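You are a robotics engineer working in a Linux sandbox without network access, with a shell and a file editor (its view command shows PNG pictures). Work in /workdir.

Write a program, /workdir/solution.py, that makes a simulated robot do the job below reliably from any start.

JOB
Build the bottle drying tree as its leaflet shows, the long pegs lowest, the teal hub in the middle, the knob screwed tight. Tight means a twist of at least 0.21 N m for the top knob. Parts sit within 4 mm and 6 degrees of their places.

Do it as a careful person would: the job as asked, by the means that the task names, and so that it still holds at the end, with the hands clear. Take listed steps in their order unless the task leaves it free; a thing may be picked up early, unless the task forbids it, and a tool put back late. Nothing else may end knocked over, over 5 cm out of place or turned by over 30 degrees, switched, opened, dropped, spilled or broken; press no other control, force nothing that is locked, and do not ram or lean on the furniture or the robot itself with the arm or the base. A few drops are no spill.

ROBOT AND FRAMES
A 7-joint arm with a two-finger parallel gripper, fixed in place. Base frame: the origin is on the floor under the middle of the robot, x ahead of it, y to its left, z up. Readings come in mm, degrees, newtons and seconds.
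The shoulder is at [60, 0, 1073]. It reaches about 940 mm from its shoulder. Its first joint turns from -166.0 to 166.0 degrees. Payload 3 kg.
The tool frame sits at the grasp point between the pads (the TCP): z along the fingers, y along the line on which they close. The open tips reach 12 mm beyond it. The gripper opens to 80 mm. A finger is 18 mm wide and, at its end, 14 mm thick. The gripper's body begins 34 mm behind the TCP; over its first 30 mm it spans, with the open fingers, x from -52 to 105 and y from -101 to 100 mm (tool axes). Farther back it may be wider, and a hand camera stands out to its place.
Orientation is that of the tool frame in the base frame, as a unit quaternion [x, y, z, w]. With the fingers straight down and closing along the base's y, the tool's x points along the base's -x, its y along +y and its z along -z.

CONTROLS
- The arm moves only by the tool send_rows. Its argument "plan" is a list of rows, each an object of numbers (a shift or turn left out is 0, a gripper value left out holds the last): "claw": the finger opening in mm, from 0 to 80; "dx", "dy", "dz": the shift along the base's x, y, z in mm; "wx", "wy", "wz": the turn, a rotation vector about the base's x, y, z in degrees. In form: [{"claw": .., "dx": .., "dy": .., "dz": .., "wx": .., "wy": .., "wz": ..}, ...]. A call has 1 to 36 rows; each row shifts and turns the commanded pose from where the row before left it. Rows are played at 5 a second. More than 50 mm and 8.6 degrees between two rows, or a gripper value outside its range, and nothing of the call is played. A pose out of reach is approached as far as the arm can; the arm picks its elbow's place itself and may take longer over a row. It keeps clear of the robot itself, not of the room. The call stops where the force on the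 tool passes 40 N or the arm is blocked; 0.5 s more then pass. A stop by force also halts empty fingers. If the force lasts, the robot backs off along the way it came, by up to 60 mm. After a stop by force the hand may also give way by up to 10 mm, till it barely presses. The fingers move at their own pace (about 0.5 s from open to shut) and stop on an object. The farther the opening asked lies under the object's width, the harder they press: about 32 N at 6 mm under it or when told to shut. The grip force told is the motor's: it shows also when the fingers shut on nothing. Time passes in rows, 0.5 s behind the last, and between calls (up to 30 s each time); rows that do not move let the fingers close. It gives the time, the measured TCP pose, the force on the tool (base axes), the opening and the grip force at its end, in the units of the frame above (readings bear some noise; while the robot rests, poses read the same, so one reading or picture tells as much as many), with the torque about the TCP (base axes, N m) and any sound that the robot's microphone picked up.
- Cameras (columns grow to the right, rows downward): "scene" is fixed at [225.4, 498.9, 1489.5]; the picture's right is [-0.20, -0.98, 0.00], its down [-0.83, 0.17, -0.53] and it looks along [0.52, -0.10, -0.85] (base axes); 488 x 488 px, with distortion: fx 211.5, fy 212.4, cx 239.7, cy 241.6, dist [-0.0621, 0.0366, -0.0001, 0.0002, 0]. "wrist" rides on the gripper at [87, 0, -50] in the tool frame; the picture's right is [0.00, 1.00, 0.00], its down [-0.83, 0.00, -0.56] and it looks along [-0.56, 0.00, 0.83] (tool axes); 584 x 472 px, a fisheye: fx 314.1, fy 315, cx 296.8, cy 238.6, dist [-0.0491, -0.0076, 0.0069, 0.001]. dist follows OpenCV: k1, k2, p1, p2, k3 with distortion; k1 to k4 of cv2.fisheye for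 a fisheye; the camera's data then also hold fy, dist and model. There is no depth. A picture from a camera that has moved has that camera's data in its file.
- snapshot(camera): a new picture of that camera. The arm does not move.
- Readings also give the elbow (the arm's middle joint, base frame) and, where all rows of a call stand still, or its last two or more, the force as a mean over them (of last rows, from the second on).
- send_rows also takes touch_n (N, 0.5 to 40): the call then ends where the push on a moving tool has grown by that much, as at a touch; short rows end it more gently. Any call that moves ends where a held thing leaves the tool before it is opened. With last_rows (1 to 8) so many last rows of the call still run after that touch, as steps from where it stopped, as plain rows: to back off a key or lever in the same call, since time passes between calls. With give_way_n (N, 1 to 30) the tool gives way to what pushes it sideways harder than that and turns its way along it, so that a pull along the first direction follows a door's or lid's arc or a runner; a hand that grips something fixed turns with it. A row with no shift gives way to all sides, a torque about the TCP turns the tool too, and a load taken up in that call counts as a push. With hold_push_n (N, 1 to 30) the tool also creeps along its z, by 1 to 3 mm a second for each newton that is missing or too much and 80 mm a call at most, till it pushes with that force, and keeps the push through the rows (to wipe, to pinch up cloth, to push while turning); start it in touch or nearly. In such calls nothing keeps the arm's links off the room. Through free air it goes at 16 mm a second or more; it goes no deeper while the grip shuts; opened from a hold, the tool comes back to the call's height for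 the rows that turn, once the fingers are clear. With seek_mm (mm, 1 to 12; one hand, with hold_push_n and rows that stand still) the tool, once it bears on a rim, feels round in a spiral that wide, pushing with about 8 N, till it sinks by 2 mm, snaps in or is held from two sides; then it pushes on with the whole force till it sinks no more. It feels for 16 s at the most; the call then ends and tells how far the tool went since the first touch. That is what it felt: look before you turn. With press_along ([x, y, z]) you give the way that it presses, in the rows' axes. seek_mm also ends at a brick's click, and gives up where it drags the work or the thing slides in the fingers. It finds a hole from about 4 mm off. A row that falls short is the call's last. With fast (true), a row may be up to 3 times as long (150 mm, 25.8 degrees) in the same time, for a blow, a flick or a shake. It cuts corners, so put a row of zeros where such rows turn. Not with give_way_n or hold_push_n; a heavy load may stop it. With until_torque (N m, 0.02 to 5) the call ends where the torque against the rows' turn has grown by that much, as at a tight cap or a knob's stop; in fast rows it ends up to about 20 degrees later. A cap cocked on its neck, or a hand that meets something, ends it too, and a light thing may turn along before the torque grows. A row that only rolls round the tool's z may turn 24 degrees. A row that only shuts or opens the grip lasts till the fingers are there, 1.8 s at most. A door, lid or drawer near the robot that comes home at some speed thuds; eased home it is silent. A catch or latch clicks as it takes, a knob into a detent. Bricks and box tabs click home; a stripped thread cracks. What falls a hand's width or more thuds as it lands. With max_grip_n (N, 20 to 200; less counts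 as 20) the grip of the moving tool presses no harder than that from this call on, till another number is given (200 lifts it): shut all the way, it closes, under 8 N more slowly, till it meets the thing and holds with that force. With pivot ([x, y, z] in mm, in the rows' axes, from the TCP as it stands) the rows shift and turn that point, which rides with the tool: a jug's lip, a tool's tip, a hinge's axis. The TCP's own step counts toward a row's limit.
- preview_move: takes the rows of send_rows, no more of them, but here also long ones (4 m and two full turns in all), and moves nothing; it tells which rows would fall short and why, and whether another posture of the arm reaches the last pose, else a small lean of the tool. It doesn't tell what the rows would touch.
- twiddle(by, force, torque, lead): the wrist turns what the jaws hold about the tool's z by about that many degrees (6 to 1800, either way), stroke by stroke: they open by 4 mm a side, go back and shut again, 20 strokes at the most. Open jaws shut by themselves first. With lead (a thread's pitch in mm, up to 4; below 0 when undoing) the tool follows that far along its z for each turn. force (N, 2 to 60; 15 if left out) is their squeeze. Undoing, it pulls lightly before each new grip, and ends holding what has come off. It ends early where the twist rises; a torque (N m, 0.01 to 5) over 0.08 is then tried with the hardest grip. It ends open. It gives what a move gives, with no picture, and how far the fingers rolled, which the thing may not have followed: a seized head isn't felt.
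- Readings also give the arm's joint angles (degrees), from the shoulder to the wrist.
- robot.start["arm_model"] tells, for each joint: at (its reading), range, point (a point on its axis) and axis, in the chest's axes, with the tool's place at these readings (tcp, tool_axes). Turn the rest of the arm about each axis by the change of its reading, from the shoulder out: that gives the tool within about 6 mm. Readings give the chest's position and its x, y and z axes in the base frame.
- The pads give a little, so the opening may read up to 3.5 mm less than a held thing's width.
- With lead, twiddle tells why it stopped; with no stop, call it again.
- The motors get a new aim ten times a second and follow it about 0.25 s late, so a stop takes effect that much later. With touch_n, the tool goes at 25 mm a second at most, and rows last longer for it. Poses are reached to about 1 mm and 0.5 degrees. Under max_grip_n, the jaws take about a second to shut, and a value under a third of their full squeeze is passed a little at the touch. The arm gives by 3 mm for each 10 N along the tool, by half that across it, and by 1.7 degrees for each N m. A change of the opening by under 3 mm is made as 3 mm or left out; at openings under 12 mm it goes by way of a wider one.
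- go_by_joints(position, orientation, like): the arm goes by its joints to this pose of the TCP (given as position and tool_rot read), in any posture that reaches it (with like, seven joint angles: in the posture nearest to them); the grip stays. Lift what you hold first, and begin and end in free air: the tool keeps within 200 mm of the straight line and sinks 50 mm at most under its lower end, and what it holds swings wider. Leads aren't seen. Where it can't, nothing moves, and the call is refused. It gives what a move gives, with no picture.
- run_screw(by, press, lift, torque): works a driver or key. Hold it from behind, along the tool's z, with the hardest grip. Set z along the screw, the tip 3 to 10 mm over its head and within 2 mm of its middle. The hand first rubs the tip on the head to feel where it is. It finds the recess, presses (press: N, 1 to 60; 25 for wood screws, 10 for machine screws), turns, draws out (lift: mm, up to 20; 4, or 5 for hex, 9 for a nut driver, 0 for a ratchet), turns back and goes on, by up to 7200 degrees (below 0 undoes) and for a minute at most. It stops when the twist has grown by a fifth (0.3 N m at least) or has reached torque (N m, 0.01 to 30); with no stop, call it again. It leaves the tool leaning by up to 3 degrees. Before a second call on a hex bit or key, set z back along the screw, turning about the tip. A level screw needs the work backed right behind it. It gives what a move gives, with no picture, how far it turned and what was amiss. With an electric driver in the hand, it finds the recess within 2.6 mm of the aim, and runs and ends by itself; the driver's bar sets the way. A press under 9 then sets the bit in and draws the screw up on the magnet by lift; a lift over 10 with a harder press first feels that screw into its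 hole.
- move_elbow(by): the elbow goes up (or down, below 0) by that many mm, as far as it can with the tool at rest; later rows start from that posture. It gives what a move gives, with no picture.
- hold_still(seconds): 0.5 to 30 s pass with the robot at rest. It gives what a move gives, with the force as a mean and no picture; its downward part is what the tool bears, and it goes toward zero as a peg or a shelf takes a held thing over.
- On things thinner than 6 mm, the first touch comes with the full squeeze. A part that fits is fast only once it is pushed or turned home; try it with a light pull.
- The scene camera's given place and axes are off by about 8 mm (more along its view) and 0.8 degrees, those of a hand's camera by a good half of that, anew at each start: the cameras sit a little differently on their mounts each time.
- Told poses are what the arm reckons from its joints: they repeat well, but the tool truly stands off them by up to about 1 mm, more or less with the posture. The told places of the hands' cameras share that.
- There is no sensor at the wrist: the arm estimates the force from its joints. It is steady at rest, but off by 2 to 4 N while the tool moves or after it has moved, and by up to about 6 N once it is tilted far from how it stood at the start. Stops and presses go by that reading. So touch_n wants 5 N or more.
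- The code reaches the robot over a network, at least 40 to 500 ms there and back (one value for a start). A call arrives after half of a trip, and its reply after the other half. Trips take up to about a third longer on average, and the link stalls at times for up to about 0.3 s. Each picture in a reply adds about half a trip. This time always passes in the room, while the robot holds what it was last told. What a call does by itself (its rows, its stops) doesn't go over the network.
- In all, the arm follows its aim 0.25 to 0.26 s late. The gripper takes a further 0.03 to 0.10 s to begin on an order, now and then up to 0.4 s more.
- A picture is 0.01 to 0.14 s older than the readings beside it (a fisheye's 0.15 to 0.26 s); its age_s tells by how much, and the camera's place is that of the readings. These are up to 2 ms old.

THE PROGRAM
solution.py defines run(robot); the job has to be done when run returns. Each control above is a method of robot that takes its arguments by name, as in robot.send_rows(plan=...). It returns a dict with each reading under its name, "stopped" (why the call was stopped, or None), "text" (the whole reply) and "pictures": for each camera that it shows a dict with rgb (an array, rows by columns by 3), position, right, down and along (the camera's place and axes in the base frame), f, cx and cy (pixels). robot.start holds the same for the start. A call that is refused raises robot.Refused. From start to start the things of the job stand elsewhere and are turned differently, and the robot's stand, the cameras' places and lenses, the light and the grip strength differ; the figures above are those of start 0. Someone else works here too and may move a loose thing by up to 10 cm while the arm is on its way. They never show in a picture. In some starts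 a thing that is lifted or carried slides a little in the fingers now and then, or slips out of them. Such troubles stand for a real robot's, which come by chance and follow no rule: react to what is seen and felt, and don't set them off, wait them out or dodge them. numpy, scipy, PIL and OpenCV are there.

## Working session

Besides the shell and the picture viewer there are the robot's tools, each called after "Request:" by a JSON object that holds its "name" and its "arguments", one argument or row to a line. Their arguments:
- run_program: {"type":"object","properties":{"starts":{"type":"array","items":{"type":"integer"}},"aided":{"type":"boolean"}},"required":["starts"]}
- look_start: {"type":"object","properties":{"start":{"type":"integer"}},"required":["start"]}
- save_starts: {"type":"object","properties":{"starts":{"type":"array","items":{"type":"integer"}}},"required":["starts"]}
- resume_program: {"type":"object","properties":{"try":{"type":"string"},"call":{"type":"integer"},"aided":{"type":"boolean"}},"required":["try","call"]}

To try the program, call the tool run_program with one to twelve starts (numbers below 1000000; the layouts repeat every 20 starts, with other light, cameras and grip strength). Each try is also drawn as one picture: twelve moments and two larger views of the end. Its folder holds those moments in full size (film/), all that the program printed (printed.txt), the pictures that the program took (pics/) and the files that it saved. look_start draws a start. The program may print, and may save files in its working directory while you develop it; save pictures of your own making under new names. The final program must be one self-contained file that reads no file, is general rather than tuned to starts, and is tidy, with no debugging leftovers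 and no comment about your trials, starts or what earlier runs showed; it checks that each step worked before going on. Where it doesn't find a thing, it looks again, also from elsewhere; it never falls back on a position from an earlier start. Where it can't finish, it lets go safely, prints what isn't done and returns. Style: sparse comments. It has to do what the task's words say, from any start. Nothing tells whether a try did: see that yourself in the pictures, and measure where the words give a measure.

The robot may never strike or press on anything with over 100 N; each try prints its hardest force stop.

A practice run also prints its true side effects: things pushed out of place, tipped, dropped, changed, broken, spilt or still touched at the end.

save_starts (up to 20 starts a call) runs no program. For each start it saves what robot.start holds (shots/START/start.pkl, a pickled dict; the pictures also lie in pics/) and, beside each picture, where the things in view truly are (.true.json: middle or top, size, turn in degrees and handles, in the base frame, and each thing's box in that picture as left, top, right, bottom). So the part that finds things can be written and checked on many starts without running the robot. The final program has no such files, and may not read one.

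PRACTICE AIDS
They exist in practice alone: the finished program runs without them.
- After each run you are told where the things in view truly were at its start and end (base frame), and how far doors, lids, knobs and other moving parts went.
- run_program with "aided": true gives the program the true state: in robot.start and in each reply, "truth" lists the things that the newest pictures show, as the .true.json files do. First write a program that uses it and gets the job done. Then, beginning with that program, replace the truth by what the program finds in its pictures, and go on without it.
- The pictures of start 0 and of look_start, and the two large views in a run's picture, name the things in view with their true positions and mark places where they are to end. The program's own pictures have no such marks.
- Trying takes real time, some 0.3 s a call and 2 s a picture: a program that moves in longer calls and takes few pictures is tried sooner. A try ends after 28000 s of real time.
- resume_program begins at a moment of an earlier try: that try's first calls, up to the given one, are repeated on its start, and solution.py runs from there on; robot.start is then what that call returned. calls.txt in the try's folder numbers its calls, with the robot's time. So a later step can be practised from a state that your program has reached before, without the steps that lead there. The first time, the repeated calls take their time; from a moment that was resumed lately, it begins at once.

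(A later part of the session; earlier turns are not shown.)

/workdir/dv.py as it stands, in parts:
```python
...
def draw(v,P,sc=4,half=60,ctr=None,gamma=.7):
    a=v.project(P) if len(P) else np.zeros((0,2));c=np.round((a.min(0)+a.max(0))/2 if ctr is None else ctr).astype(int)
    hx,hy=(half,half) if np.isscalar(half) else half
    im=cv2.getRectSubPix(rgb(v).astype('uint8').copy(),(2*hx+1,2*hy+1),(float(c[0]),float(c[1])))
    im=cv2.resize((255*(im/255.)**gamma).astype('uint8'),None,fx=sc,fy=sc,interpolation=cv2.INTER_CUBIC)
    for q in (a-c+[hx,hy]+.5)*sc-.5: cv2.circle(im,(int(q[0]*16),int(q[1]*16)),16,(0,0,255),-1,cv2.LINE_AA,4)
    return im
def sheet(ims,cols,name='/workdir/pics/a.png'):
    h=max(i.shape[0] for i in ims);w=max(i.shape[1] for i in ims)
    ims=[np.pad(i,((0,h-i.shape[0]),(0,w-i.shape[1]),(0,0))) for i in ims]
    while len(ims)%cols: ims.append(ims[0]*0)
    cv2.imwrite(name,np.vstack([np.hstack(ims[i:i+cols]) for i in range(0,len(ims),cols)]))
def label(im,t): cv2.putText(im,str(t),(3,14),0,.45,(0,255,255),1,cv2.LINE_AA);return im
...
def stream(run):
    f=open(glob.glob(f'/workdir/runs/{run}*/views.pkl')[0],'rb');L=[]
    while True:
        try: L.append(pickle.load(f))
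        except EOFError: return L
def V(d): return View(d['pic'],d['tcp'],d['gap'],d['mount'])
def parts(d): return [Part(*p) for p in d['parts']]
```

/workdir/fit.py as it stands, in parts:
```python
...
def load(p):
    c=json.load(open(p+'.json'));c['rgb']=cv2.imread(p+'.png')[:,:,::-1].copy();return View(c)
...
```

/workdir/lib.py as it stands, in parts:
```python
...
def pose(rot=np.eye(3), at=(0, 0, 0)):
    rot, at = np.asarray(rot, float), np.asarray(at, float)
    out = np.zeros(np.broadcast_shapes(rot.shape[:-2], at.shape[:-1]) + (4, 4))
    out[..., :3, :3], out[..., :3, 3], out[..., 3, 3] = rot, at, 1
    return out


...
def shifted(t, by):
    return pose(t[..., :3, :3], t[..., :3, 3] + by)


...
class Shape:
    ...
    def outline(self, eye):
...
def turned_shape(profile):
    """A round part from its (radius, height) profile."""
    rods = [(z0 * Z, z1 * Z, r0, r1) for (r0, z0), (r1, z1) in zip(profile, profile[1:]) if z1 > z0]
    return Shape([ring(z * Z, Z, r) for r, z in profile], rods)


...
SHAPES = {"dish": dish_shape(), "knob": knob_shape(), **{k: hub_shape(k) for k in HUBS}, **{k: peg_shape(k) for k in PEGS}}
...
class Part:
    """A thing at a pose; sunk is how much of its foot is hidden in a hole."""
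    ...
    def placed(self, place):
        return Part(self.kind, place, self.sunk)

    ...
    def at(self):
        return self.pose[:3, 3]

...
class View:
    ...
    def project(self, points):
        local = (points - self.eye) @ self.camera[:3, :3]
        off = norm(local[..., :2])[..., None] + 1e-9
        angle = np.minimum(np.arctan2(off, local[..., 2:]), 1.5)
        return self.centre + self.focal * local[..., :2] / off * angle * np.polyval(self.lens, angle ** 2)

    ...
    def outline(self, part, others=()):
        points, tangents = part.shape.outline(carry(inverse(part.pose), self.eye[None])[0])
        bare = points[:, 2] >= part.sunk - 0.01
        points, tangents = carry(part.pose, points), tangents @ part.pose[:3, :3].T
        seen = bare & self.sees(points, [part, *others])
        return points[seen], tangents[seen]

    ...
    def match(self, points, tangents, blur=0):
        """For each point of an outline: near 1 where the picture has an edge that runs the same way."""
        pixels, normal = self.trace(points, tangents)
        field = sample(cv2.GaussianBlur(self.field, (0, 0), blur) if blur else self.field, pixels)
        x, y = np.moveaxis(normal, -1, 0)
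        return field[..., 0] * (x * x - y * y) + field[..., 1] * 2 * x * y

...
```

```bash
cd /workdir && cat src/g_job.py dev_log.py dv.py
```

```text
# ---------------------------------------------------------------- the job

ON_POST = [0.7, 0.7, 0.7, 0.5, 0.5, 4]


class Job:
    def __init__(self, robot):
        self.robot, self.room = robot, Room()
        self.arm = Arm(robot, self.room)
        self.board = None
        self.loose, self.hubs, self.pegs, self.knob = [], [], {}, None

    def refresh(self):
        self.room.parts = self.loose + self.hubs + list(self.pegs.values()) + [self.knob] * bool(self.knob)

    def around(self, part):
        return [other for other in [self.room.dish, *self.room.parts] if other is not part and norm(other.at - part.at) < 190]

    def spot(self, right, back, up=0.0):
        return self.room.dish.at + right * np.cross(self.room.back, Z) + back * self.room.back + up * Z

    # finding

    def find_base(self):
        arm, room = self.arm, self.room
        scene, foot = self.robot.start["pictures"]["scene"], arm.kinematics.shoulder * [1, 1, 0] + BENCH * Z
        aim = scene["position"] + np.multiply(scene["along"], (BENCH - scene["position"][2]) / scene["along"][2])
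        for swing, reach in ((0, 600), (20, 640), (-20, 640), (0, 520), (45, 600), (-45, 600)):
            yaw, room.dish = heading(aim - foot) + swing, None
            middle = foot + reach * turn(yaw * Z)[:, 0]
            room.dish = find_dish(arm.look_at(middle, 420, yaw), middle)
            if room.dish is None:
                continue
            room.back = unit(room.dish.at - foot)
            views = [arm.look_at(self.spot(0, 0, up), distance, heading(room.back) + yaw, pitch) for yaw, pitch, up, distance
                     in ((0, -8, 60, 280), (-65, -8, 120, 200), (0, -20, 170, 150), (65, -8, 120, 200), (0, 15, 110, 220))]
            room.dish, quality = calibrate(room.dish, views)
            if quality > 0.5:
                faces = (room.dish.pose @ symmetries("white"))[:, :3, 0]
                room.back = unit(faces[np.argmax(faces @ room.back)] * [1, 1, 0])
                self.board = board_tint(views, room.dish)
                return
            arm.mount[:] = MOUNT
        raise Trouble("the base was not found")

    def missing(self, kind):
        wanted = sum((hub == kind) + 4 * (peg == kind) for hub, peg in TIERS) + (kind == "knob")
        return wanted - sum(part.kind == kind for part in self.room.parts + [self.arm.held] * bool(self.arm.held))

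    def survey(self):
        """Finds the parts that are not accounted for."""
        for back, yaw, pitch, distance in ((-70, 0, -10, 350), (-30, 40, -20, 300), (-150, -40, -15, 380)):
            views = [self.arm.look_at(self.spot(right, back), distance, heading(self.room.back) + yaw, pitch)
                     for right in (-270, -100, 100, 270)]
            for kind in NAME:
                if self.missing(kind):
                    self.loose += find_standing(kind, views, self.room, self.board)[:self.missing(kind)]
                    self.refresh()
            racks = [[*(part.at + 10 * Z), 26] for part in self.loose if part.sunk]
            self.room.racks = np.unique(np.vstack([self.room.racks, *racks]), axis=0)
            if not any(map(self.missing, NAME)):
                return

    # handling

    def take(self, part, place, grip):
        arm, part.pose = self.arm, place
        arm.travel(backed(place @ grip), open_width(part.kind))
        view, others = arm.view(), self.around(part)
        seen = settle(part, [view], others, (-6, 0, 6) if part.kind in HUBS else (0,), 6)
        if not is_there(seen, [view], self.board, others):
            self.loose.remove(part)
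            raise Trouble(f"the {NAME[part.kind]} is no longer where it was")
        part.pose = seen.pose
        goal = part.pose @ grip
        if arm.move(backed(goal, 40), goal, step=5, touch_n=14):
            arm.move(backed(arm.tool))
            self.loose.remove(part)
            raise Trouble(f"something is in the way to the {NAME[part.kind]}")
        arm.grip(0)
        self.loose.remove(part)
        self.refresh()
        if abs(arm.gap - WIDTH[part.kind]) > 4:
            arm.grip(open_width(part.kind))
            arm.move(backed(arm.tool))
            raise Trouble(f"the fingers missed the {NAME[part.kind]}")
        arm.held = Part(part.kind, inverse(arm.tool) @ part.pose)
        arm.move(shifted(arm.tool, LIFT * Z), step=12)
        self.check_hand()

    def check_hand(self):
        """Looks how the held part sits in the fingers."""
        arm = self.arm
        kind, view = arm.held.kind, arm.view()
        if arm.gap < WIDTH[kind] - 6:
            arm.held = None
            raise Trouble(f"the {NAME[kind]} slipped out of the fingers")
        arm.held = find_in_hand(arm.held, view, self.board) or arm.held
        return view

    def bring(self, seat):
        """Carries the held part to just over its seat. Returns its pose when home, the stop and a view."""
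        arm = self.arm
        homes, stops, q, cost = seat.ways_in(arm, inverse(arm.held.pose))
        best = np.argmin(cost + 0.03 * abs(q - arm.joints).sum(1))
        if np.isinf(cost[best]):
            raise Trouble(f"the {NAME[seat.kind]} cannot be put in as it is held")
        arm.travel(self.tool_for(homes[best], seat.entry + HOVER))
        return homes[best], stops[best], self.check_hand()

    def tool_for(self, home, height):
        return home @ pose(at=height * Z) @ inverse(self.arm.held.pose)

    def height_over(self, home):
        return (inverse(home) @ self.arm.tool @ self.arm.held.pose)[2, 3]

    def let_go(self):
        arm = self.arm
        opening, arm.held = open_width(arm.held.kind) + 8, None
        arm.grip(opening)

    # steps

    def hub_seat(self, level):
        height = COLLAR + level * HUB_HEIGHT
        return Seat(TIERS[level][0], shifted(self.room.dish.pose, height * Z), STUD_TOP - height,
                    np.arange(0, STUD_TOP - height - 30, 3))

    def mount_hub(self, level):
        arm, seat = self.arm, self.hub_seat(level)
        self.take(*choose(arm, [part for part in self.loose if part.kind == seat.kind], [seat])[2:])
        home, stop, _ = self.bring(seat)
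        arm.move(self.tool_for(home, seat.entry + 2), step=5)
        stopped = arm.move(self.tool_for(home, seat.entry - 28), step=2.5, touch_n=12)
        note('hub on', stopped, self.height_over(home) - seat.entry, arm.reply['ft_force'])
        if not stopped:
            stopped = arm.move(self.tool_for(home, stop), step=4, touch_n=15)
            note('hub down', stopped, self.height_over(home), stop, arm.reply['ft_force'])
        self.let_go()
        arm.move(backed(arm.tool))
        view, hub = arm.view(), Part(seat.kind, home)
        hub = fit(hub, [view], ON_POST, (6, 4, 3, 2, 2), self.around(hub))
        note('hub seen', hub.at - home[:3, 3], turn_of(hub.pose[:3, :3] @ home[:3, :3].T), support(hub, [view], self.around(hub)))
        self.hubs.append(hub)

    def mount_peg(self, level):
        arm, hub, kind = self.arm, self.hubs[level], TIERS[level][1]
        seats = {Seat(kind, hub.pose @ socket_pose(hub.kind, number), SOCKET_DEPTH): number
                 for number in range(4) if (level, number) not in self.pegs}
        cost, seat, *how = choose(arm, [part for part in self.loose if part.kind == kind], list(seats))
        note('plan', level, seats[seat], cost, np.degrees(np.arctan2(-how[2][2, 0], -how[2][2, 2])))
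        self.take(*how)
        home, _, view = self.bring(seat)
        others = self.around(hub) + [arm.held.placed(view.tool @ arm.held.pose)]
        seen = fit(hub, [view], [1.5, 1.5, 1.5, 0.5, 0.5, 4], (6, 4, 3, 2, 2), others)
        note('hub seen', seen.at - hub.at, turn_of(seen.pose[:3, :3] @ self.room.dish.pose[:3, :3].T), support(seen, [view], others))
        home = seen.pose @ inverse(hub.pose) @ home
        arm.move(self.tool_for(home, SOCKET_DEPTH + 3), step=5)
        stopped = arm.move(self.tool_for(home, -4), step=2, touch_n=10)
        note('peg in', stopped, self.height_over(home), arm.reply['ft_force'])
        self.let_go()
        view, peg = arm.view(), Part(kind, home, SOCKET_DEPTH)
        peg = fit(peg, [view], [1, 1, 4, 2, 2, 0.01], (8, 6, 4, 3, 2, 2), self.around(peg))
        note('peg seen', (inverse(home) @ peg.pose)[:3, 3], angle_between(peg.axis, home[:3, 2]), support(peg, [view], self.around(peg)))
        arm.move(backed(arm.tool))
        self.pegs[level, seats[seat]] = peg

    def mount_knob(self):
        arm, seat = self.arm, Seat("knob", shifted(self.room.dish.pose, (COLLAR + 3 * HUB_HEIGHT) * Z), 12)
        self.take(*choose(arm, [part for part in self.loose if part.kind == "knob"], [seat], True)[2:])
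        home, _, view = self.bring(seat)
        stopped = arm.move(self.tool_for(home, 2), step=1.5, touch_n=7)
        note('knob on', stopped, self.height_over(home), arm.reply['ft_force'])
        arm.view()
        for _ in range(4):
            arm.read(self.robot.twiddle(by=1800, force=20, torque=0.3, lead=THREAD_LEAD))
            note('twiddle', arm.reply['text'], self.height_over(home))
            arm.view()
            if 'twist' in str(arm.reply['stopped']):
                break
        self.let_go()
        arm.move(backed(arm.tool))
        arm.view()

    def attempt(self, step, *arguments):
        for _ in range(4):
            try:
                if any(map(self.missing, NAME)):
                    self.survey()
                step(*arguments)
                self.refresh()
                return
            except Trouble as trouble:
                print(trouble)
                self.refresh()
        raise Trouble("gave up")

    def build(self):
        self.find_base()
        for level in range(3):
            self.attempt(self.mount_hub, level)
            for _ in range(4):
                self.attempt(self.mount_peg, level)
        self.attempt(self.mount_knob)
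        self.arm.look_at(self.spot(0, 0, 120), 300, heading(self.room.back), -10)


def run(robot):
    try:
        Job(robot).build()
    except Trouble as trouble:
        print("Not done:", trouble)


# ---- development only
import pickle,time
np.set_printoptions(suppress=True,precision=1,linewidth=200)
_T0=time.time();_VIEWS=[];_JOB=[]
def note(*a):
    with open('notes.txt','a') as f:
        print('%4.0f %4.0f v%d'%(time.time()-_T0,_JOB[0].arm.reply['time_s'],len(_VIEWS)-1),*[('%.2f'%x if isinstance(x,float) else x) for x in a],file=f)
_view=Arm.view
def _logged_view(self):
    t=self.tool[:3,3].copy();r=self.robot.snapshot(camera='wrist');v=View(r['pictures']['wrist'],t,self.gap,self.mount);self.tool=v.tool
    j=_JOB[0];p=dict(r['pictures']['wrist'])
    _VIEWS.append(1);pickle.dump(dict(pic=p,tcp=t,gap=self.gap,mount=self.mount.copy(),held=self.held and (self.held.kind,self.held.pose),board=j.board,back=j.room.back,
        parts=[(q.kind,q.pose,q.sunk) for q in [j.room.dish]+j.room.parts if q],truth=r.get('truth')),open('views.pkl','ab'))
    return v
Arm.view=_logged_view
_read=Arm.read
def _logged_read(self,reply):
    r=_read(self,reply)
    if _JOB:
        t=reply.get('text','');extra=[l for l in t.split('\n') if 'sound' in l or 'heard' in l]
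        if reply.get('stopped') or extra: note('   !',str(reply.get('stopped'))[:200],extra,np.array(reply['ft_force']),self.tool[:3,3],self.gap)
    return r
Arm.read=_logged_read
_fih=find_in_hand
def find_in_hand(held,view,board):
    f=_fih(held,view,board)
    note('  hand',held.kind,*(('NONE',) if f is None else (f.at-held.at,f.top-held.top,'%.2f'%support(f.placed(view.tool@f.pose),[view]),_JOB[0].arm.gap)));return f
_init=Job.__init__
def _logged_init(self,robot): _init(self,robot);_JOB.append(self)
Job.__init__=_logged_init
from lib import *
import json,pickle,glob,time,sys
np.set_printoptions(suppress=True,precision=2,linewidth=170)
def loadv(p,mount,gap=80):
    c=json.load(open(p+'.json'));c['rgb']=cv2.imread(p+'.png')[:,:,::-1].copy()
    R=Rotation.from_matrix(np.column_stack([c[k] for k in ('right','down','along')])).as_matrix()@MOUNT[:3,:3].T
    return View(c,np.array(c['position'])-R@MOUNT[:3,3],gap,mount)
def rgb(v): return np.clip(v.image,0,255)[:,:,::-1]
def draw(v,P,sc=4,half=60,ctr=None,gamma=.7):
    a=v.project(P) if len(P) else np.zeros((0,2));c=np.round((a.min(0)+a.max(0))/2 if ctr is None else ctr).astype(int)
    hx,hy=(half,half) if np.isscalar(half) else half
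    im=cv2.getRectSubPix(rgb(v).astype('uint8').copy(),(2*hx+1,2*hy+1),(float(c[0]),float(c[1])))
    im=cv2.resize((255*(im/255.)**gamma).astype('uint8'),None,fx=sc,fy=sc,interpolation=cv2.INTER_CUBIC)
    for q in (a-c+[hx,hy]+.5)*sc-.5: cv2.circle(im,(int(q[0]*16),int(q[1]*16)),16,(0,0,255),-1,cv2.LINE_AA,4)
    return im
def sheet(ims,cols,name='/workdir/pics/a.png'):
    h=max(i.shape[0] for i in ims);w=max(i.shape[1] for i in ims)
    ims=[np.pad(i,((0,h-i.shape[0]),(0,w-i.shape[1]),(0,0))) for i in ims]
    while len(ims)%cols: ims.append(ims[0]*0)
    cv2.imwrite(name,np.vstack([np.hstack(ims[i:i+cols]) for i in range(0,len(ims),cols)]))
def label(im,t): cv2.putText(im,str(t),(3,14),0,.45,(0,255,255),1,cv2.LINE_AA);return im
def surveys():
    for f in sorted(glob.glob('/workdir/runs/01[23]_*/log.pkl')):
        D,L=pickle.load(open(f,'rb'));M=MOUNT.copy();T={}
        for l in L:
            for t in l[3]: T[(t['name'],tuple(np.round(np.array(t['centre'])/8)))]=t
        yield f.split('/')[-2],D,[View(l[2],l[0],l[1],M) for l in L if 'fy' in l[2] and l[2]['rgb'].shape[1]==584],list(T.values())
def stream(run):
    f=open(glob.glob(f'/workdir/runs/{run}*/views.pkl')[0],'rb');L=[]
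    while True:
        try: L.append(pickle.load(f))
        except EOFError: return L
def V(d): return View(d['pic'],d['tcp'],d['gap'],d['mount'])
def parts(d): return [Part(*p) for p in d['parts']]
```

```bash
cd /workdir && cat t10.py && cat runs/014*/notes.txt | cut -c1-220
```

```text
from dv import *
L=stream('014');print(heading(L[20]['parts'][0][1][:3,0])%90, L[20]['parts'][0][1][:3,3]);ims=[]
for i in (23,39,44,64):
    d=L[i];v=V(d);h=Part(*d['held']);f=find_in_hand(h,v,d['board']);p=h.placed(v.tool@h.pose)
    print(i,support(p,[v]),coloured(p,[v],d['board']))
    ims.append(draw(v,v.outline(p)[0],2,(50,190),np.array([297,250])))
    if f: ims.append(draw(v,v.outline(f.placed(v.tool@f.pose))[0],2,(50,190),np.array([297,250])))
a=np.hstack(ims)
b=np.vstack([draw(V(L[i]),np.zeros((0,3)),3,(75,63),np.array([297,c])) for i,c in((71,335),(73,335))])
sheet([a],1);a=cv2.imread('pics/a.png');cv2.imwrite('pics/a.png',np.hstack([a,b]))
  52   48 v11   hand white [0.3 0.5 0.3] [0.  0.7 0.3] 0.88 35.90
  60   54 v12   hand white [ 0.   0.1 -0.1] [ 0.1 -0.  -0.1] 0.78 35.90
  66   60 v12 hub on None -27.99 [0.2, -0.9, 0.8]
  73   64 v12 hub down None 96.60 96.00 [0.0, -1.7, -0.5]
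  74   65 v12    ! None ['heard: thud'] [-0.3 -1.2 -0.1] [563.1 505.9 923.3] 65.90
  76   67 v13 hub seen [ 0.2 -0.1 -0.7] [-0. -0.  0.] 0.79
  81   67 v13 plan 0 3 39.09 -42.00
  96   83 v15   hand long [ 0.1  0.2 -0.3] [ 0.6 -0.1  0.2] 0.78 12.10
 102   88 v16   hand long [ 0.2 -0.  -0.2] [ 0.2 -0.  -0.1] 0.65 12.10
 102   88 v16 hub seen [-0.7  0.1 -0. ] [-0.   0.  88.9] 0.84
 112   95 v16 peg in None 1.79 [4.8, 3.0, 5.7]
 117   96 v17 peg seen [-0.4 -0.1  1.3] 0.75 0.39
 124   98 v17 plan 0 1 15.82 -32.00
 138  114 v19   hand long [0.4 0.3 0.1] [ 0.4 -0.6  0.1] 0.75 12.10
 146  120 v20   hand long [-0.2 -0.4  0. ] [0.  0.1 0.2] 0.73 11.70
 147  120 v20 hub seen [-0.9 -0.9 -0.1] [-0.2  0.  89.8] 0.71
 157  126 v20    ! stopped in row 18: the force on the tool changed by as much as was asked; the commanded pose now lies on the row's line, as far along as the tool got [] [-1.8  0.   0.7] [503.2 448.6 874.2] 11.70
 157  126 v20 peg in stopped in row 18: the force on the tool changed by as much as was asked; the commanded pose now lies on the row's line, as far along as the tool got 0.65 [-1.8, 0.0, 0.7]
 160  127 v21 peg seen [-0.6  0.9 -2.2] 0.76 0.33
 165  129 v21 plan 0 2 7.50 0.00
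 177  142 v23   hand long [-6.3 -0.3  0. ] [0.9 0.5 0.2] 0.69 12.10
 186  149 v24   hand long [5.7 0.5 0. ] [ 0.1 -0.  -0.2] 0.74 12.10
 186  149 v24 hub seen [-0.2  0.3 -0.4] [ 0.2 -0.2 89.1] 0.74
 197  157 v24    ! stopped in row 20: the force on the tool changed by as much as was asked; the commanded pose now lies on the row's line, as far along as the tool got [] [ 0.  -1.7  1.6] [619.2 446.9 874.4] 12.10
 197  157 v24 peg in stopped in row 20: the force on the tool changed by as much as was asked; the commanded pose now lies on the row's line, as far along as the tool got 1.51 [0.0, -1.7, 1.6]
 200  158 v25 peg seen [-0.1  1.1 -1.1] 1.42 0.63
 204  160 v25 plan 0 0 5.91 -10.00
 218  175 v27   hand long [-0.1 -0.1  0.2] [-0.1  0.1  0.2] 0.70 12.10
 223  179 v28   hand long [-0.   0.2  0.1] [-0.1  0.   0.1] 0.56 11.70
 223  179 v28 hub seen [-0.1 -0.   0. ] [ 0.1  0.  90.4] 0.65
 234  185 v28 peg in None 0.17 [-3.2, 3.9, 5.3]
 238  187 v29 peg seen [ 0.4  0.5 -1.6] 2.76 0.73
 254  201 v31   hand teal [0.  0.4 0. ] [0.1 0.4 0. ] 0.83 35.90
 260  206 v32   hand teal [-0.1  0.   0.1] [-0.1 -0.   0.1] 0.85 35.90
 268  212 v32 hub on None -27.98 [0.9, -1.0, -0.5]
 277  216 v32 hub down None 42.22 42.00 [-2.9, -2.1, 0.1]
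 283  219 v33 hub seen [-0.1 -0.1 -0.5] [0.1 0.  0.9] 0.78
 289  219 v33 plan 1 3 25.23 36.00
 305  236 v35   hand short [ 0.9  0.2 -0.7] [ 0.7  1.  -0.6] 0.67 12.10
 312  242 v36   hand short [ 0.6 -0.  -0.6] [-1.7  0.1  1.1] 0.66 12.10
 312  242 v36 hub seen [-0.3 -0.2 -0.9] [ 0.1 -0.1 90.9] 0.81
 326  249 v36 peg in None 0.54 [-0.6, 1.8, 6.7]
 330  250 v37 peg seen [0.6 0.1 1. ] 2.65 0.71
 338  252 v37 plan 1 2 29.79 36.00
 354  270 v39   hand short NONE
 360  275 v40   hand short [ 1.6  0.4 -1. ] [ 0.8 -0.3 -0.4] 0.63 11.70
 360  275 v40 hub seen [-0.1 -0.1 -0.5] [ 0.1 -0.1 91.8] 0.84
 374  282 v40 peg in None 0.21 [4.8, -2.6, 4.6]
 378  283 v41 peg seen [0.5 0.6 0.5] 2.65 0.67
 384  285 v41 plan 1 0 14.16 12.00
 398  300 v43   hand short [ 0.5  0.1 -0.1] [ 0.4  0.9 -0. ] 0.60 12.10
 405  307 v44   hand short NONE
 405  307 v44 hub seen [ 0.1 -0.2 -0.4] [ 0.1  0.  93.3] 0.69
 418  313 v44    ! stopped in row 18: the force on the tool changed by as much as was asked; the commanded pose now lies on the row's line, as far along as the tool got [] [-1.8  0.6  0.1] [500.1 502.1 898. ] 12.10
 418  313 v44 peg in stopped in row 18: the force on the tool changed by as much as was asked; the commanded pose now lies on the row's line, as far along as the tool got 0.29 [-1.8, 0.6, 0.1]
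 421  314 v45 peg seen [0.2 0.4 0.4] 1.58 0.73
 427  316 v45 plan 1 1 16.59 -10.00
 439  330 v47   hand short [-0.1 -0.1 -0.5] [ 0.1  0.  -0.5] 0.69 12.10
 446  336 v48   hand short [-0.1 -0.2  0.1] [-0.3  0.1  0.1] 0.69 12.10
 446  336 v48 hub seen [ 0.2  0.5 -0.5] [ 0.1  0.1 93.6] 0.66
 460  342 v48    ! stopped in row 18: the force on the tool changed by as much as was asked; the commanded pose now lies on the row's line, as far along as the tool got [] [-0.9 -3.2 -2.7] [566.6 444.3 898.8] 12.10
 460  342 v48 peg in stopped in row 18: the force on the tool changed by as much as was asked; the commanded pose now lies on the row's line, as far along as the tool got 1.39 [-0.9, -3.2, -2.7]
 463  343 v49 peg seen [-0.6 -0.1  0.8] 1.72 0.78
 478  356 v51   hand white [0.3 0.1 0.1] [ 0.2 -0.2  0.1] 0.85 35.90
 485  361 v52   hand white [ 0.  -0.1 -0. ] [ 0.  -0.1 -0. ] 0.81 35.90
 494  367 v52 hub on None -27.78 [-0.7, -3.4, -0.7]
 504  370 v52 hub down None -0.58 0.00 [-1.7, -2.5, 1.8]
 507  373 v53 hub seen [ 0.2 -0.1 -0.7] [-0.1  0.   0. ] 0.82
 513  373 v53 plan 2 0 26.55 -42.00
 529  393 v55   hand short [ 0.3 -0.1 -0.5] [ 0.7 -0.1 -0.1] 0.79 12.10
 543  406 v56   hand short [ 0.2 -0.2 -0.3] [ 0.2  0.1 -0.2] 0.68 12.10
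 543  406 v56 hub seen [0.3 0.1 0.3] [-0.   0.  -0.4] 0.82
 557  412 v56 peg in None 0.59 [3.0, 3.6, 5.4]
 561  414 v57 peg seen [ 0.3 -0.8  4.4] 2.29 0.68
 568  415 v57 plan 2 2 20.35 -32.00
 590  440 v59   hand short [ 0.3 -0.  -0.5] [ 0.3 -0.1 -0.5] 0.82 12.10
 598  447 v60   hand short [ 0.1 -0.3 -0.3] [ 0.4  0.  -0.2] 0.70 12.10
 598  447 v60 hub seen [-0.2  0.3  0.1] [ 0.1 -0.2  0.8] 0.70
 610  453 v60    ! stopped in row 17: the force on the tool changed by as much as was asked; the commanded pose now lies on the row's line, as far along as the tool got [] [-0.5 -0.9  0.1] [519.3 462.5 949.2] 11.70
 610  453 v60 peg in stopped in row 17: the force on the tool changed by as much as was asked; the commanded pose now lies on the row's line, as far along as the tool got 1.01 [-0.5, -0.9, 0.1]
 614  454 v61 peg seen [-0.3  0.3 -0.7] 1.75 0.72
 620  456 v61 plan 2 1 8.84 -10.00
 636  472 v63   hand short [-0.5  0.2 -0.2] [-0.4  0.6 -0.2] 0.69 11.70
 644  478 v64   hand short [-2.8  0.   3.5] [ 0.7 -0.1  4.2] 0.52 11.70
 644  478 v64 hub seen [0.3 0.3 0.2] [-0.1  0.2  0.5] 0.77
 659  485 v64 peg in None -3.31 [-2.7, 0.5, 2.0]
 663  486 v65 peg seen [-0.2  0.8 -0.7] 2.36 0.69
 668  488 v65 plan 2 3 7.78 -10.00
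 683  502 v67   hand short [-0.1  0.4 -0.4] [ 0.1  0.2 -0.3] 0.70 11.70
 689  506 v68   hand short [-0.3 -0.2  0.2] [-0.5  0.1  0.2] 0.64 11.70
 689  506 v68 hub seen [ 0.7 -0.2 -0. ] [-0.   0.1 -0.4] 0.67
 702  512 v68 peg in None 0.06 [3.2, -2.9, 5.5]
 707  514 v69 peg seen [-0.1 -0.7 -0.8] 1.05 0.71
 724  526 v71   hand knob [-3.   0.5  2. ] [-3.3  0.4  2. ] 0.42 30.40
 731  531 v72   hand knob NONE
 739  535 v72    ! stopped in row 16: the force on the tool changed by as much as was asked; the commanded pose now lies on the row's line, as far along as the tool got [] [ 0.3 -2.5 -0.6] [562.2 503.4 962.1] 30.00
 739  535 v72 knob on stopped in row 16: the force on the tool changed by as much as was asked; the commanded pose now lies on the row's line, as far along as the tool got 5.28 [0.3, -2.5, -0.6]
 881  598 v73 twiddle time_s: 598.5
position: [562.3, 507.6, 958.7]
tool_rot: [0.576, 0.818, -0.003, 0.005]
ft_force: [-0.9, -2.0, -1.5]
mean force: [-1.07, -2.0, -1.48]
moment: [0.23, -0.18, 0.0]
finger_gap: 47.2
grasp_force: 0.1
joint angles: [51.9, 36.0, -8.3, 83.4, 4.8, 61.2, 113.1]
elbow: [225.0, 190.8, 1281.2]
chest position: [0.1, -0.0, 1073.0]
chest axes: [[1.0, 0.0, 0.0], [0.0, 1.0, 0.0], [0.0, 0.0, 1.0]]
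fingers rolled: 1060.0
strokes: 7 1.90
1016  660 v74 twiddle time_s: 659.5
position: [562.2, 507.3, 955.9]
tool_rot: [0.506, 0.862, -0.009, 0.005]
ft_force: [-1.6, -1.4, 0.2]
mean force: [-1.58, -1.46, 0.15]
moment: [0.3, -0.22, 0.08]
finger_gap: 47.2
grasp_force: 0.1
joint angles: [48.6, 36.3, -4.2, 82.9, 1.9, 61.7, 105.2]
elbow: [231.9, 185.9, 1279.1]
chest position: [0.1, -0.0, 1073.0]
chest axes: [[1.0, 0.0, 0.0], [0.0, 1.0, 0.0], [0.0, 0.0, 1.0]]
fingers rolled: 890.0
strokes: 6 -0.89
1177  722 v75    ! the twist at the wrist rose to the torque asked for [] [-0.1 -0.7  1.2] [562.2 506.8 955.6] 46.40
1177  722 v75 twiddle time_s: 721.6
position: [562.2, 506.8, 955.6]
tool_rot: [0.999, -0.039, 0.0, 0.004]
ft_force: [-0.1, -0.7, 1.2]
mean force: [-0.35, -0.78, 0.85]
moment: [0.13, -0.12, 0.12]
finger_gap: 46.4
grasp_force: 0.1
joint angles: [19.2, 41.2, 34.8, 82.9, -25.1, 64.0, -117.0]
elbow: [289.0, 130.1, 1266.0]
chest position: [0.1, -0.0, 1073.0]
chest axes: [[1.0, 0.0, 0.0], [0.0, 1.0, 0.0], [0.0, 0.0, 1.0]]
fingers rolled: 452.0
strokes: 7
stopped: the twist at the wrist rose to the torque asked for -1.23
```

```bash
cd /workdir && cat > t11.py <<'E'
from dv import *
L=stream('014');ims=[]
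for i in (70,71,72,73,75,76):
    d=L[i];v=V(d)
    if i==70: p=[q for q in parts(d) if q.kind=='knob'][0]
    elif i<76: p=Part(*L[71]['held']);p=p.placed(v.tool@p.pose)
    else: p=Part('knob',shifted(parts(d)[0].pose,178*Z))
    c=v.project(p.at+11*Z)
    print(i,p.at,v.tool[:3,3])
    ims.append(label(draw(v,v.outline(p)[0],4,(60,60),c),i))
sheet(ims,3)
E
python3 t11.py; grep -h -A12 '"knob"' shots/0/pics/*wrist*.true.json shots/0/pics/*scene*.true.json | head -40
```

```text
70 [685.69 413.08 761.69] [685.6 413.1 826.2]
71 [687.96 410.45 806.24] [687.8 410.7 821.3]
72 [561.47 503.31 963.63] [561.5 503.4 978.7]
73 [562.25 503.28 947.03] [562.2 503.4 962.1]
75 [562.1  507.24 940.83] [562.2 507.3 955.9]
76 [561.86 506.   939.77] [562.2 506.8 955.6]
```

View /workdir/pics/a.png

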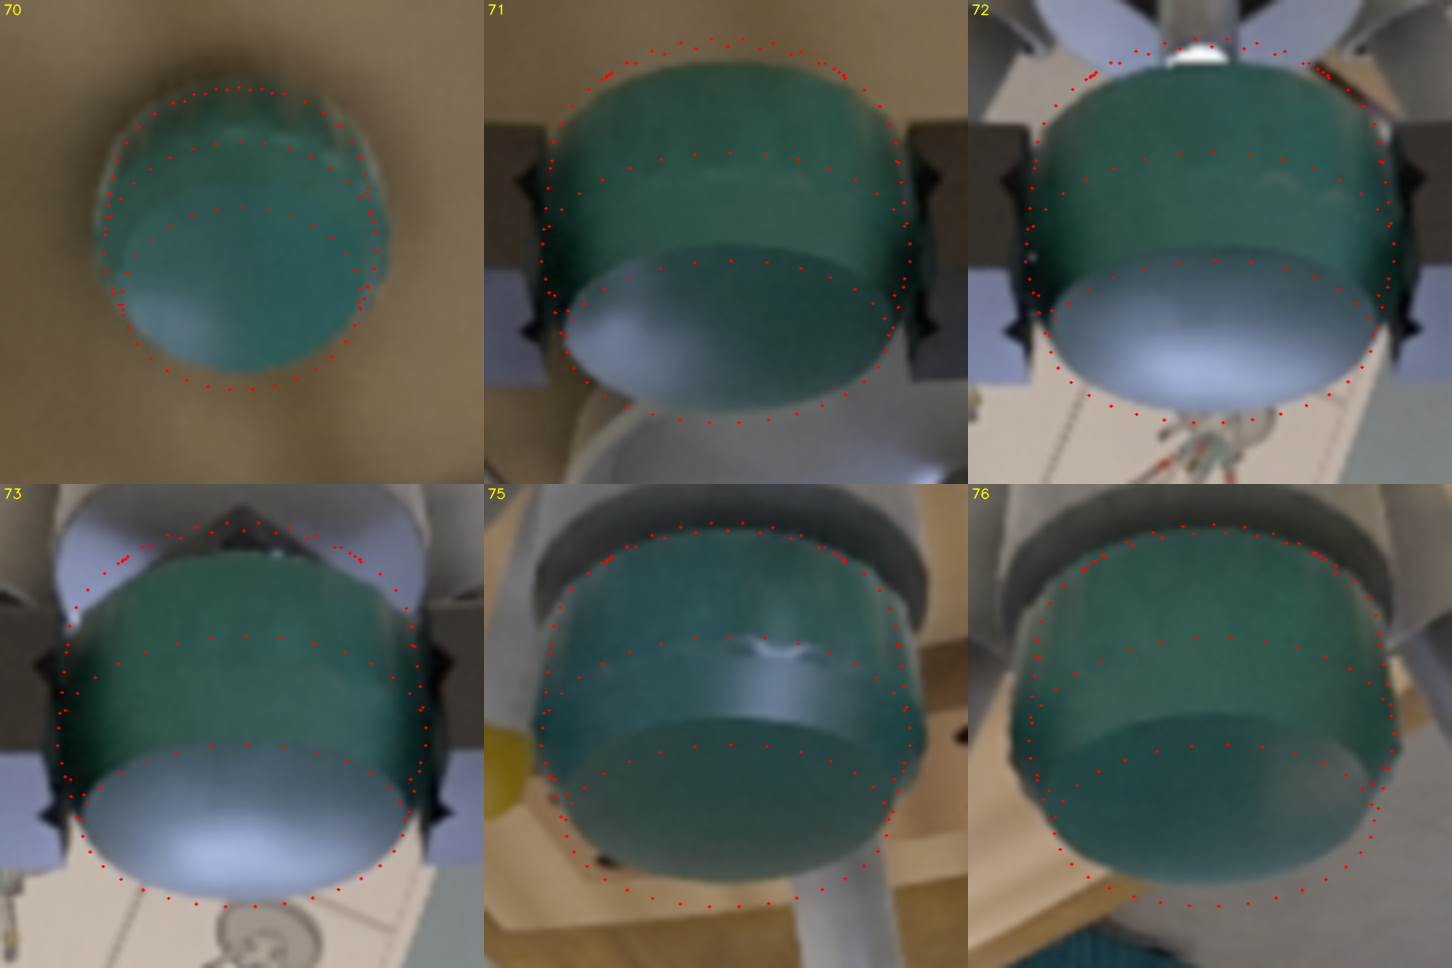

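```bash
cd /workdir && python3 - <<'E'
import json,glob
for f in glob.glob('shots/0/pics/*.true.json')[:1]:
    d=json.load(open(f))
    for t in (d if isinstance(d,list) else d.get('things',d)):
        print({k:v for k,v in t.items() if k!='box'})
E
cat > t12.py <<'E'
from dv import *
from scipy.optimize import minimize
import lib
L=stream('014')
d=L[76];dish=parts(d)[0]
v70,v75,v76=V(L[70]),V(L[75]),V(L[76])
p70=[q for q in parts(L[70]) if q.kind=='knob'][0]
def sc(x,show=False):
    r0,r1,z1,r2,z2=x[:5]
    lib.SHAPES['knob']=turned_shape([(r0,0),(r1,z1),(r2,z2)])
    tot=0
    a=Part('knob',pose(at=[p70.at[0]+x[5],p70.at[1]+x[6],762]));b=Part('knob',shifted(dish.pose,[x[7],x[8],178]))
    ims=[]
    for v,p in ((v70,a),(v75,b),(v76,b)):
        P,T=v.outline(p);tot+=v.match(P,T,0.8).mean()
        if show: ims.append(draw(v,P,4,(60,60),v.project(p.at+11*Z)))
    if show: sheet(ims,3)
    return -tot
best=None
for s in range(6):
    r=minimize(sc,np.r_[15,15.5,13,13,20,0,0,0,0]+np.random.randn(9)*.6,method='Nelder-Mead',options=dict(maxfev=500,initial_simplex=None if 0 else (np.r_[15,15.5,13,13,20,0,0,0,0]+np.random.randn(10,9)*.8)))
    print(r.fun,r.x)
    if best is None or r.fun<best.fun: best=r
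sc(best.x,True)
E
python3 t12.py
```

```text
{'name': 'long peg', 'centre': [293.0, 675.0, 824.0], 'size': [13.0, 13.0, 125.0], 'yaw': -45.0, 'tilt': 0, 'foot_top_z': [762.0, 887.0]}
{'name': 'long peg', 'centre': [325.0, 644.0, 824.0], 'size': [13.0, 13.0, 125.0], 'yaw': -45.0, 'tilt': 0, 'foot_top_z': [762.0, 887.0]}
{'name': 'long peg', 'centre': [325.0, 707.0, 824.0], 'size': [13.0, 13.0, 125.0], 'yaw': -45.0, 'tilt': 0, 'foot_top_z': [762.0, 887.0]}
{'name': 'long peg', 'centre': [357.0, 675.0, 824.0], 'size': [13.0, 13.0, 125.0], 'yaw': -45.0, 'tilt': 0, 'foot_top_z': [762.0, 887.0]}
{'name': 'peg hub', 'centre': [452.0, 644.0, 788.0], 'size': [94.0, 94.0, 52.0], 'yaw': -45.0, 'tilt': 0, 'foot_top_z': [762.0, 814.0]}
{'name': 'short peg', 'centre': [654.0, 244.0, 807.0], 'size': [13.0, 13.0, 90.0], 'yaw': -45.0, 'tilt': 0, 'foot_top_z': [762.0, 852.0]}
{'name': 'short peg', 'centre': [686.0, 212.0, 807.0], 'size': [13.0, 13.0, 90.0], 'yaw': -45.0, 'tilt': 0, 'foot_top_z': [762.0, 852.0]}
{'name': 'short peg', 'centre': [686.0, 276.0, 807.0], 'size': [13.0, 13.0, 90.0], 'yaw': -45.0, 'tilt': 0, 'foot_top_z': [762.0, 852.0]}
{'name': 'short peg', 'centre': [718.0, 244.0, 807.0], 'size': [13.0, 13.0, 90.0], 'yaw': -45.0, 'tilt': 0, 'foot_top_z': [762.0, 852.0]}
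{'name': 'peg hub', 'centre': [413.0, 423.0, 788.0], 'size': [73.0, 73.0, 52.0], 'yaw': -26.0, 'tilt': 0, 'foot_top_z': [762.0, 814.0]}
{'name': 'short peg', 'centre': [718.0, 308.0, 807.0], 'size': [13.0, 13.0, 90.0], 'yaw': -45.0, 'tilt': 0, 'foot_top_z': [762.0, 852.0]}
{'name': 'short peg', 'centre': [749.0, 276.0, 807.0], 'size': [13.0, 13.0, 90.0], 'yaw': -45.0, 'tilt': 0, 'foot_top_z': [762.0, 852.0]}
{'name': 'short peg', 'centre': [749.0, 340.0, 807.0], 'size': [13.0, 13.0, 90.0], 'yaw': -45.0, 'tilt': 0, 'foot_top_z': [762.0, 852.0]}
{'name': 'short peg', 'centre': [781.0, 308.0, 807.0], 'size': [13.0, 13.0, 90.0], 'yaw': -45.0, 'tilt': 0, 'foot_top_z': [762.0, 852.0]}
{'name': 'peg hub', 'centre': [350.0, 527.0, 788.0], 'size': [94.0, 94.0, 52.0], 'yaw': -45.0, 'tilt': 0, 'foot_top_z': [762.0, 814.0]}
{'name': 'top knob', 'centre': [686.0, 413.0, 773.0], 'size': [32.0, 30.0, 22.0], 'yaw': -54.0, 'tilt': 0, 'foot_top_z': [762.0, 784.0]}
-1.9506923629246555 [14.8  15.99 12.56 12.79 19.65 -0.04 -0.55  0.71  0.59]
-2.055908085167293 [15.05 16.18 14.33 12.8  19.99  0.45 -1.06  0.81  0.66]
-1.9703372668495258 [15.14 16.41 12.62 12.88 19.73  0.39 -0.51  0.81  0.55]
-1.9862049635824723 [14.58 16.   13.14 12.78 19.89  0.22 -0.69  0.97  0.48]
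-1.9582971628934214 [14.82 16.31 12.45 12.79 19.69 -0.21 -0.21  0.75  0.6 ]
-1.9478696049099098 [15.6  16.25 12.48 12.8  19.82  0.69 -1.33  0.82  0.63]
```

View /workdir/pics/a.png

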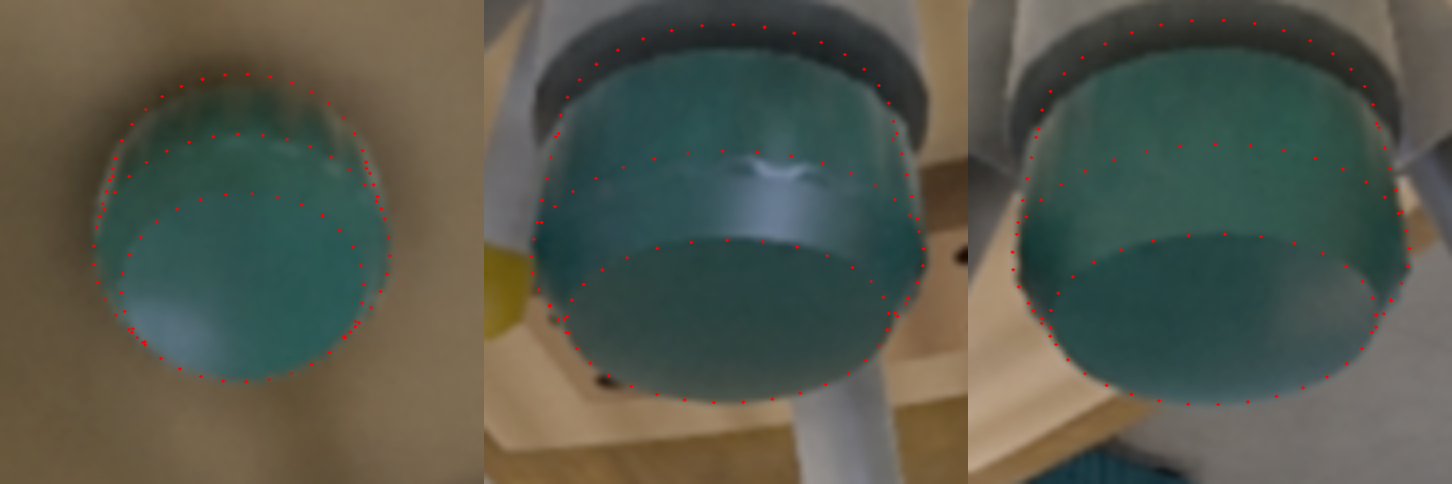

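```bash
cd /workdir && ls -ld --time-style=full-iso runs/* | cut -c24-120; ls -l --time-style=full-iso runs/013_*/ | head -30; du -sh runs/014*; df -h . | tail -1; cat runs/014*/printed.txt | head -20; tail -5 runs/014*/calls.txt | cut -c1-200
```

```text
t 4096 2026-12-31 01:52:21.849373493 +0000 runs/002_start1
t 4096 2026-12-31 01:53:52.973376823 +0000 runs/003_start3
t 4096 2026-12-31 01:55:53.225381218 +0000 runs/004_start3
t 4096 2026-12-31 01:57:52.293385570 +0000 runs/005_start3
t 4096 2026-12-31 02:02:32.757395821 +0000 runs/006_start3
t 4096 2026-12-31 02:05:52.457403120 +0000 runs/007_start3
t 4096 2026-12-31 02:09:40.897411469 +0000 runs/008_start3
t 4096 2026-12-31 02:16:00.257425334 +0000 runs/009_start3
t 4096 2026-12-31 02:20:18.993434791 +0000 runs/010_start3
t 4096 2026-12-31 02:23:23.149441522 +0000 runs/011_start0
t 4096 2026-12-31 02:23:24.369441566 +0000 runs/011_start1
t 4096 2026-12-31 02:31:34.237459470 +0000 runs/012_start19
t 4096 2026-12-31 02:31:31.089459355 +0000 runs/012_start6
t 4096 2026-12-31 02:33:06.093462828 +0000 runs/013_start21
t 4096 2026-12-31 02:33:24.841463513 +0000 runs/013_start22
t 4096 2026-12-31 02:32:48.805462196 +0000 runs/013_start24
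t 4096 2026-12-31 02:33:02.945462713 +0000 runs/013_start27
t 4096 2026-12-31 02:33:18.445463279 +0000 runs/013_start28
t 4096 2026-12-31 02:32:49.825462233 +0000 runs/013_start31
t 4096 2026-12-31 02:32:53.053462351 +0000 runs/013_start32
t 4096 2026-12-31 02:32:41.221461919 +0000 runs/013_start35
t 4096 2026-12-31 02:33:08.537462917 +0000 runs/013_start37
t 4096 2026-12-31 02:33:01.753462669 +0000 runs/013_start38
t 4096 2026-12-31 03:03:54.269530377 +0000 runs/014_start0
runs/013_start21/:
total 9132
-rw-r--r-- 1 agent agent     414 1970-01-01 00:00:00.000000000 +0000 calls.txt
drwxr-xr-x 2 agent agent    4096 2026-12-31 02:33:06.085462827 +0000 film
-rw-r--r-- 1 agent agent 1001415 1970-01-01 00:00:00.000000000 +0000 film.png
-rw-r--r-- 1 agent agent 8297930 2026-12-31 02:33:01.409462657 +0000 log.pkl
drwxr-xr-x 2 agent agent    4096 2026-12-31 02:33:01.358953137 +0000 pics
-rw-r--r-- 1 agent agent     186 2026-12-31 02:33:01.401462656 +0000 printed.txt
-rw-r--r-- 1 agent agent   28805 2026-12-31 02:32:28.905024951 +0000 solution.py

runs/013_start22/:
total 9200
-rw-r--r-- 1 agent agent     479 1970-01-01 00:00:00.000000000 +0000 calls.txt
drwxr-xr-x 2 agent agent    4096 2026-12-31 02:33:24.837463513 +0000 film
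-rw-r--r-- 1 agent agent 1070142 1970-01-01 00:00:00.000000000 +0000 film.png
-rw-r--r-- 1 agent agent 8297930 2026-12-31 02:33:20.161463342 +0000 log.pkl
drwxr-xr-x 2 agent agent    4096 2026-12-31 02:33:20.120025109 +0000 pics
-rw-r--r-- 1 agent agent     188 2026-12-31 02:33:20.157463342 +0000 printed.txt
-rw-r--r-- 1 agent agent   28805 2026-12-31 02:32:46.571194238 +0000 solution.py

runs/013_start24/:
total 9168
-rw-r--r-- 1 agent agent     456 1970-01-01 00:00:00.000000000 +0000 calls.txt
drwxr-xr-x 2 agent agent    4096 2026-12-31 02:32:48.793462195 +0000 film
-rw-r--r-- 1 agent agent 1039056 1970-01-01 00:00:00.000000000 +0000 film.png
-rw-r--r-- 1 agent agent 8297930 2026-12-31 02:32:42.917461981 +0000 log.pkl
drwxr-xr-x 2 agent agent    4096 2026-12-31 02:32:42.868588889 +0000 pics
-rw-r--r-- 1 agent agent     185 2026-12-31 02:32:42.905461980 +0000 printed.txt
-rw-r--r-- 1 agent agent   28805 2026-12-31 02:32:03.918363401 +0000 solution.py

93M	runs/014_start0
/dev/vda        252G  1.8G   80G   3% /
241 724.2 s send_rows
242 724.3 s snapshot
243 725.6 s move_elbow
244 730.6 s send_rows
245 730.7 s snapshot
```

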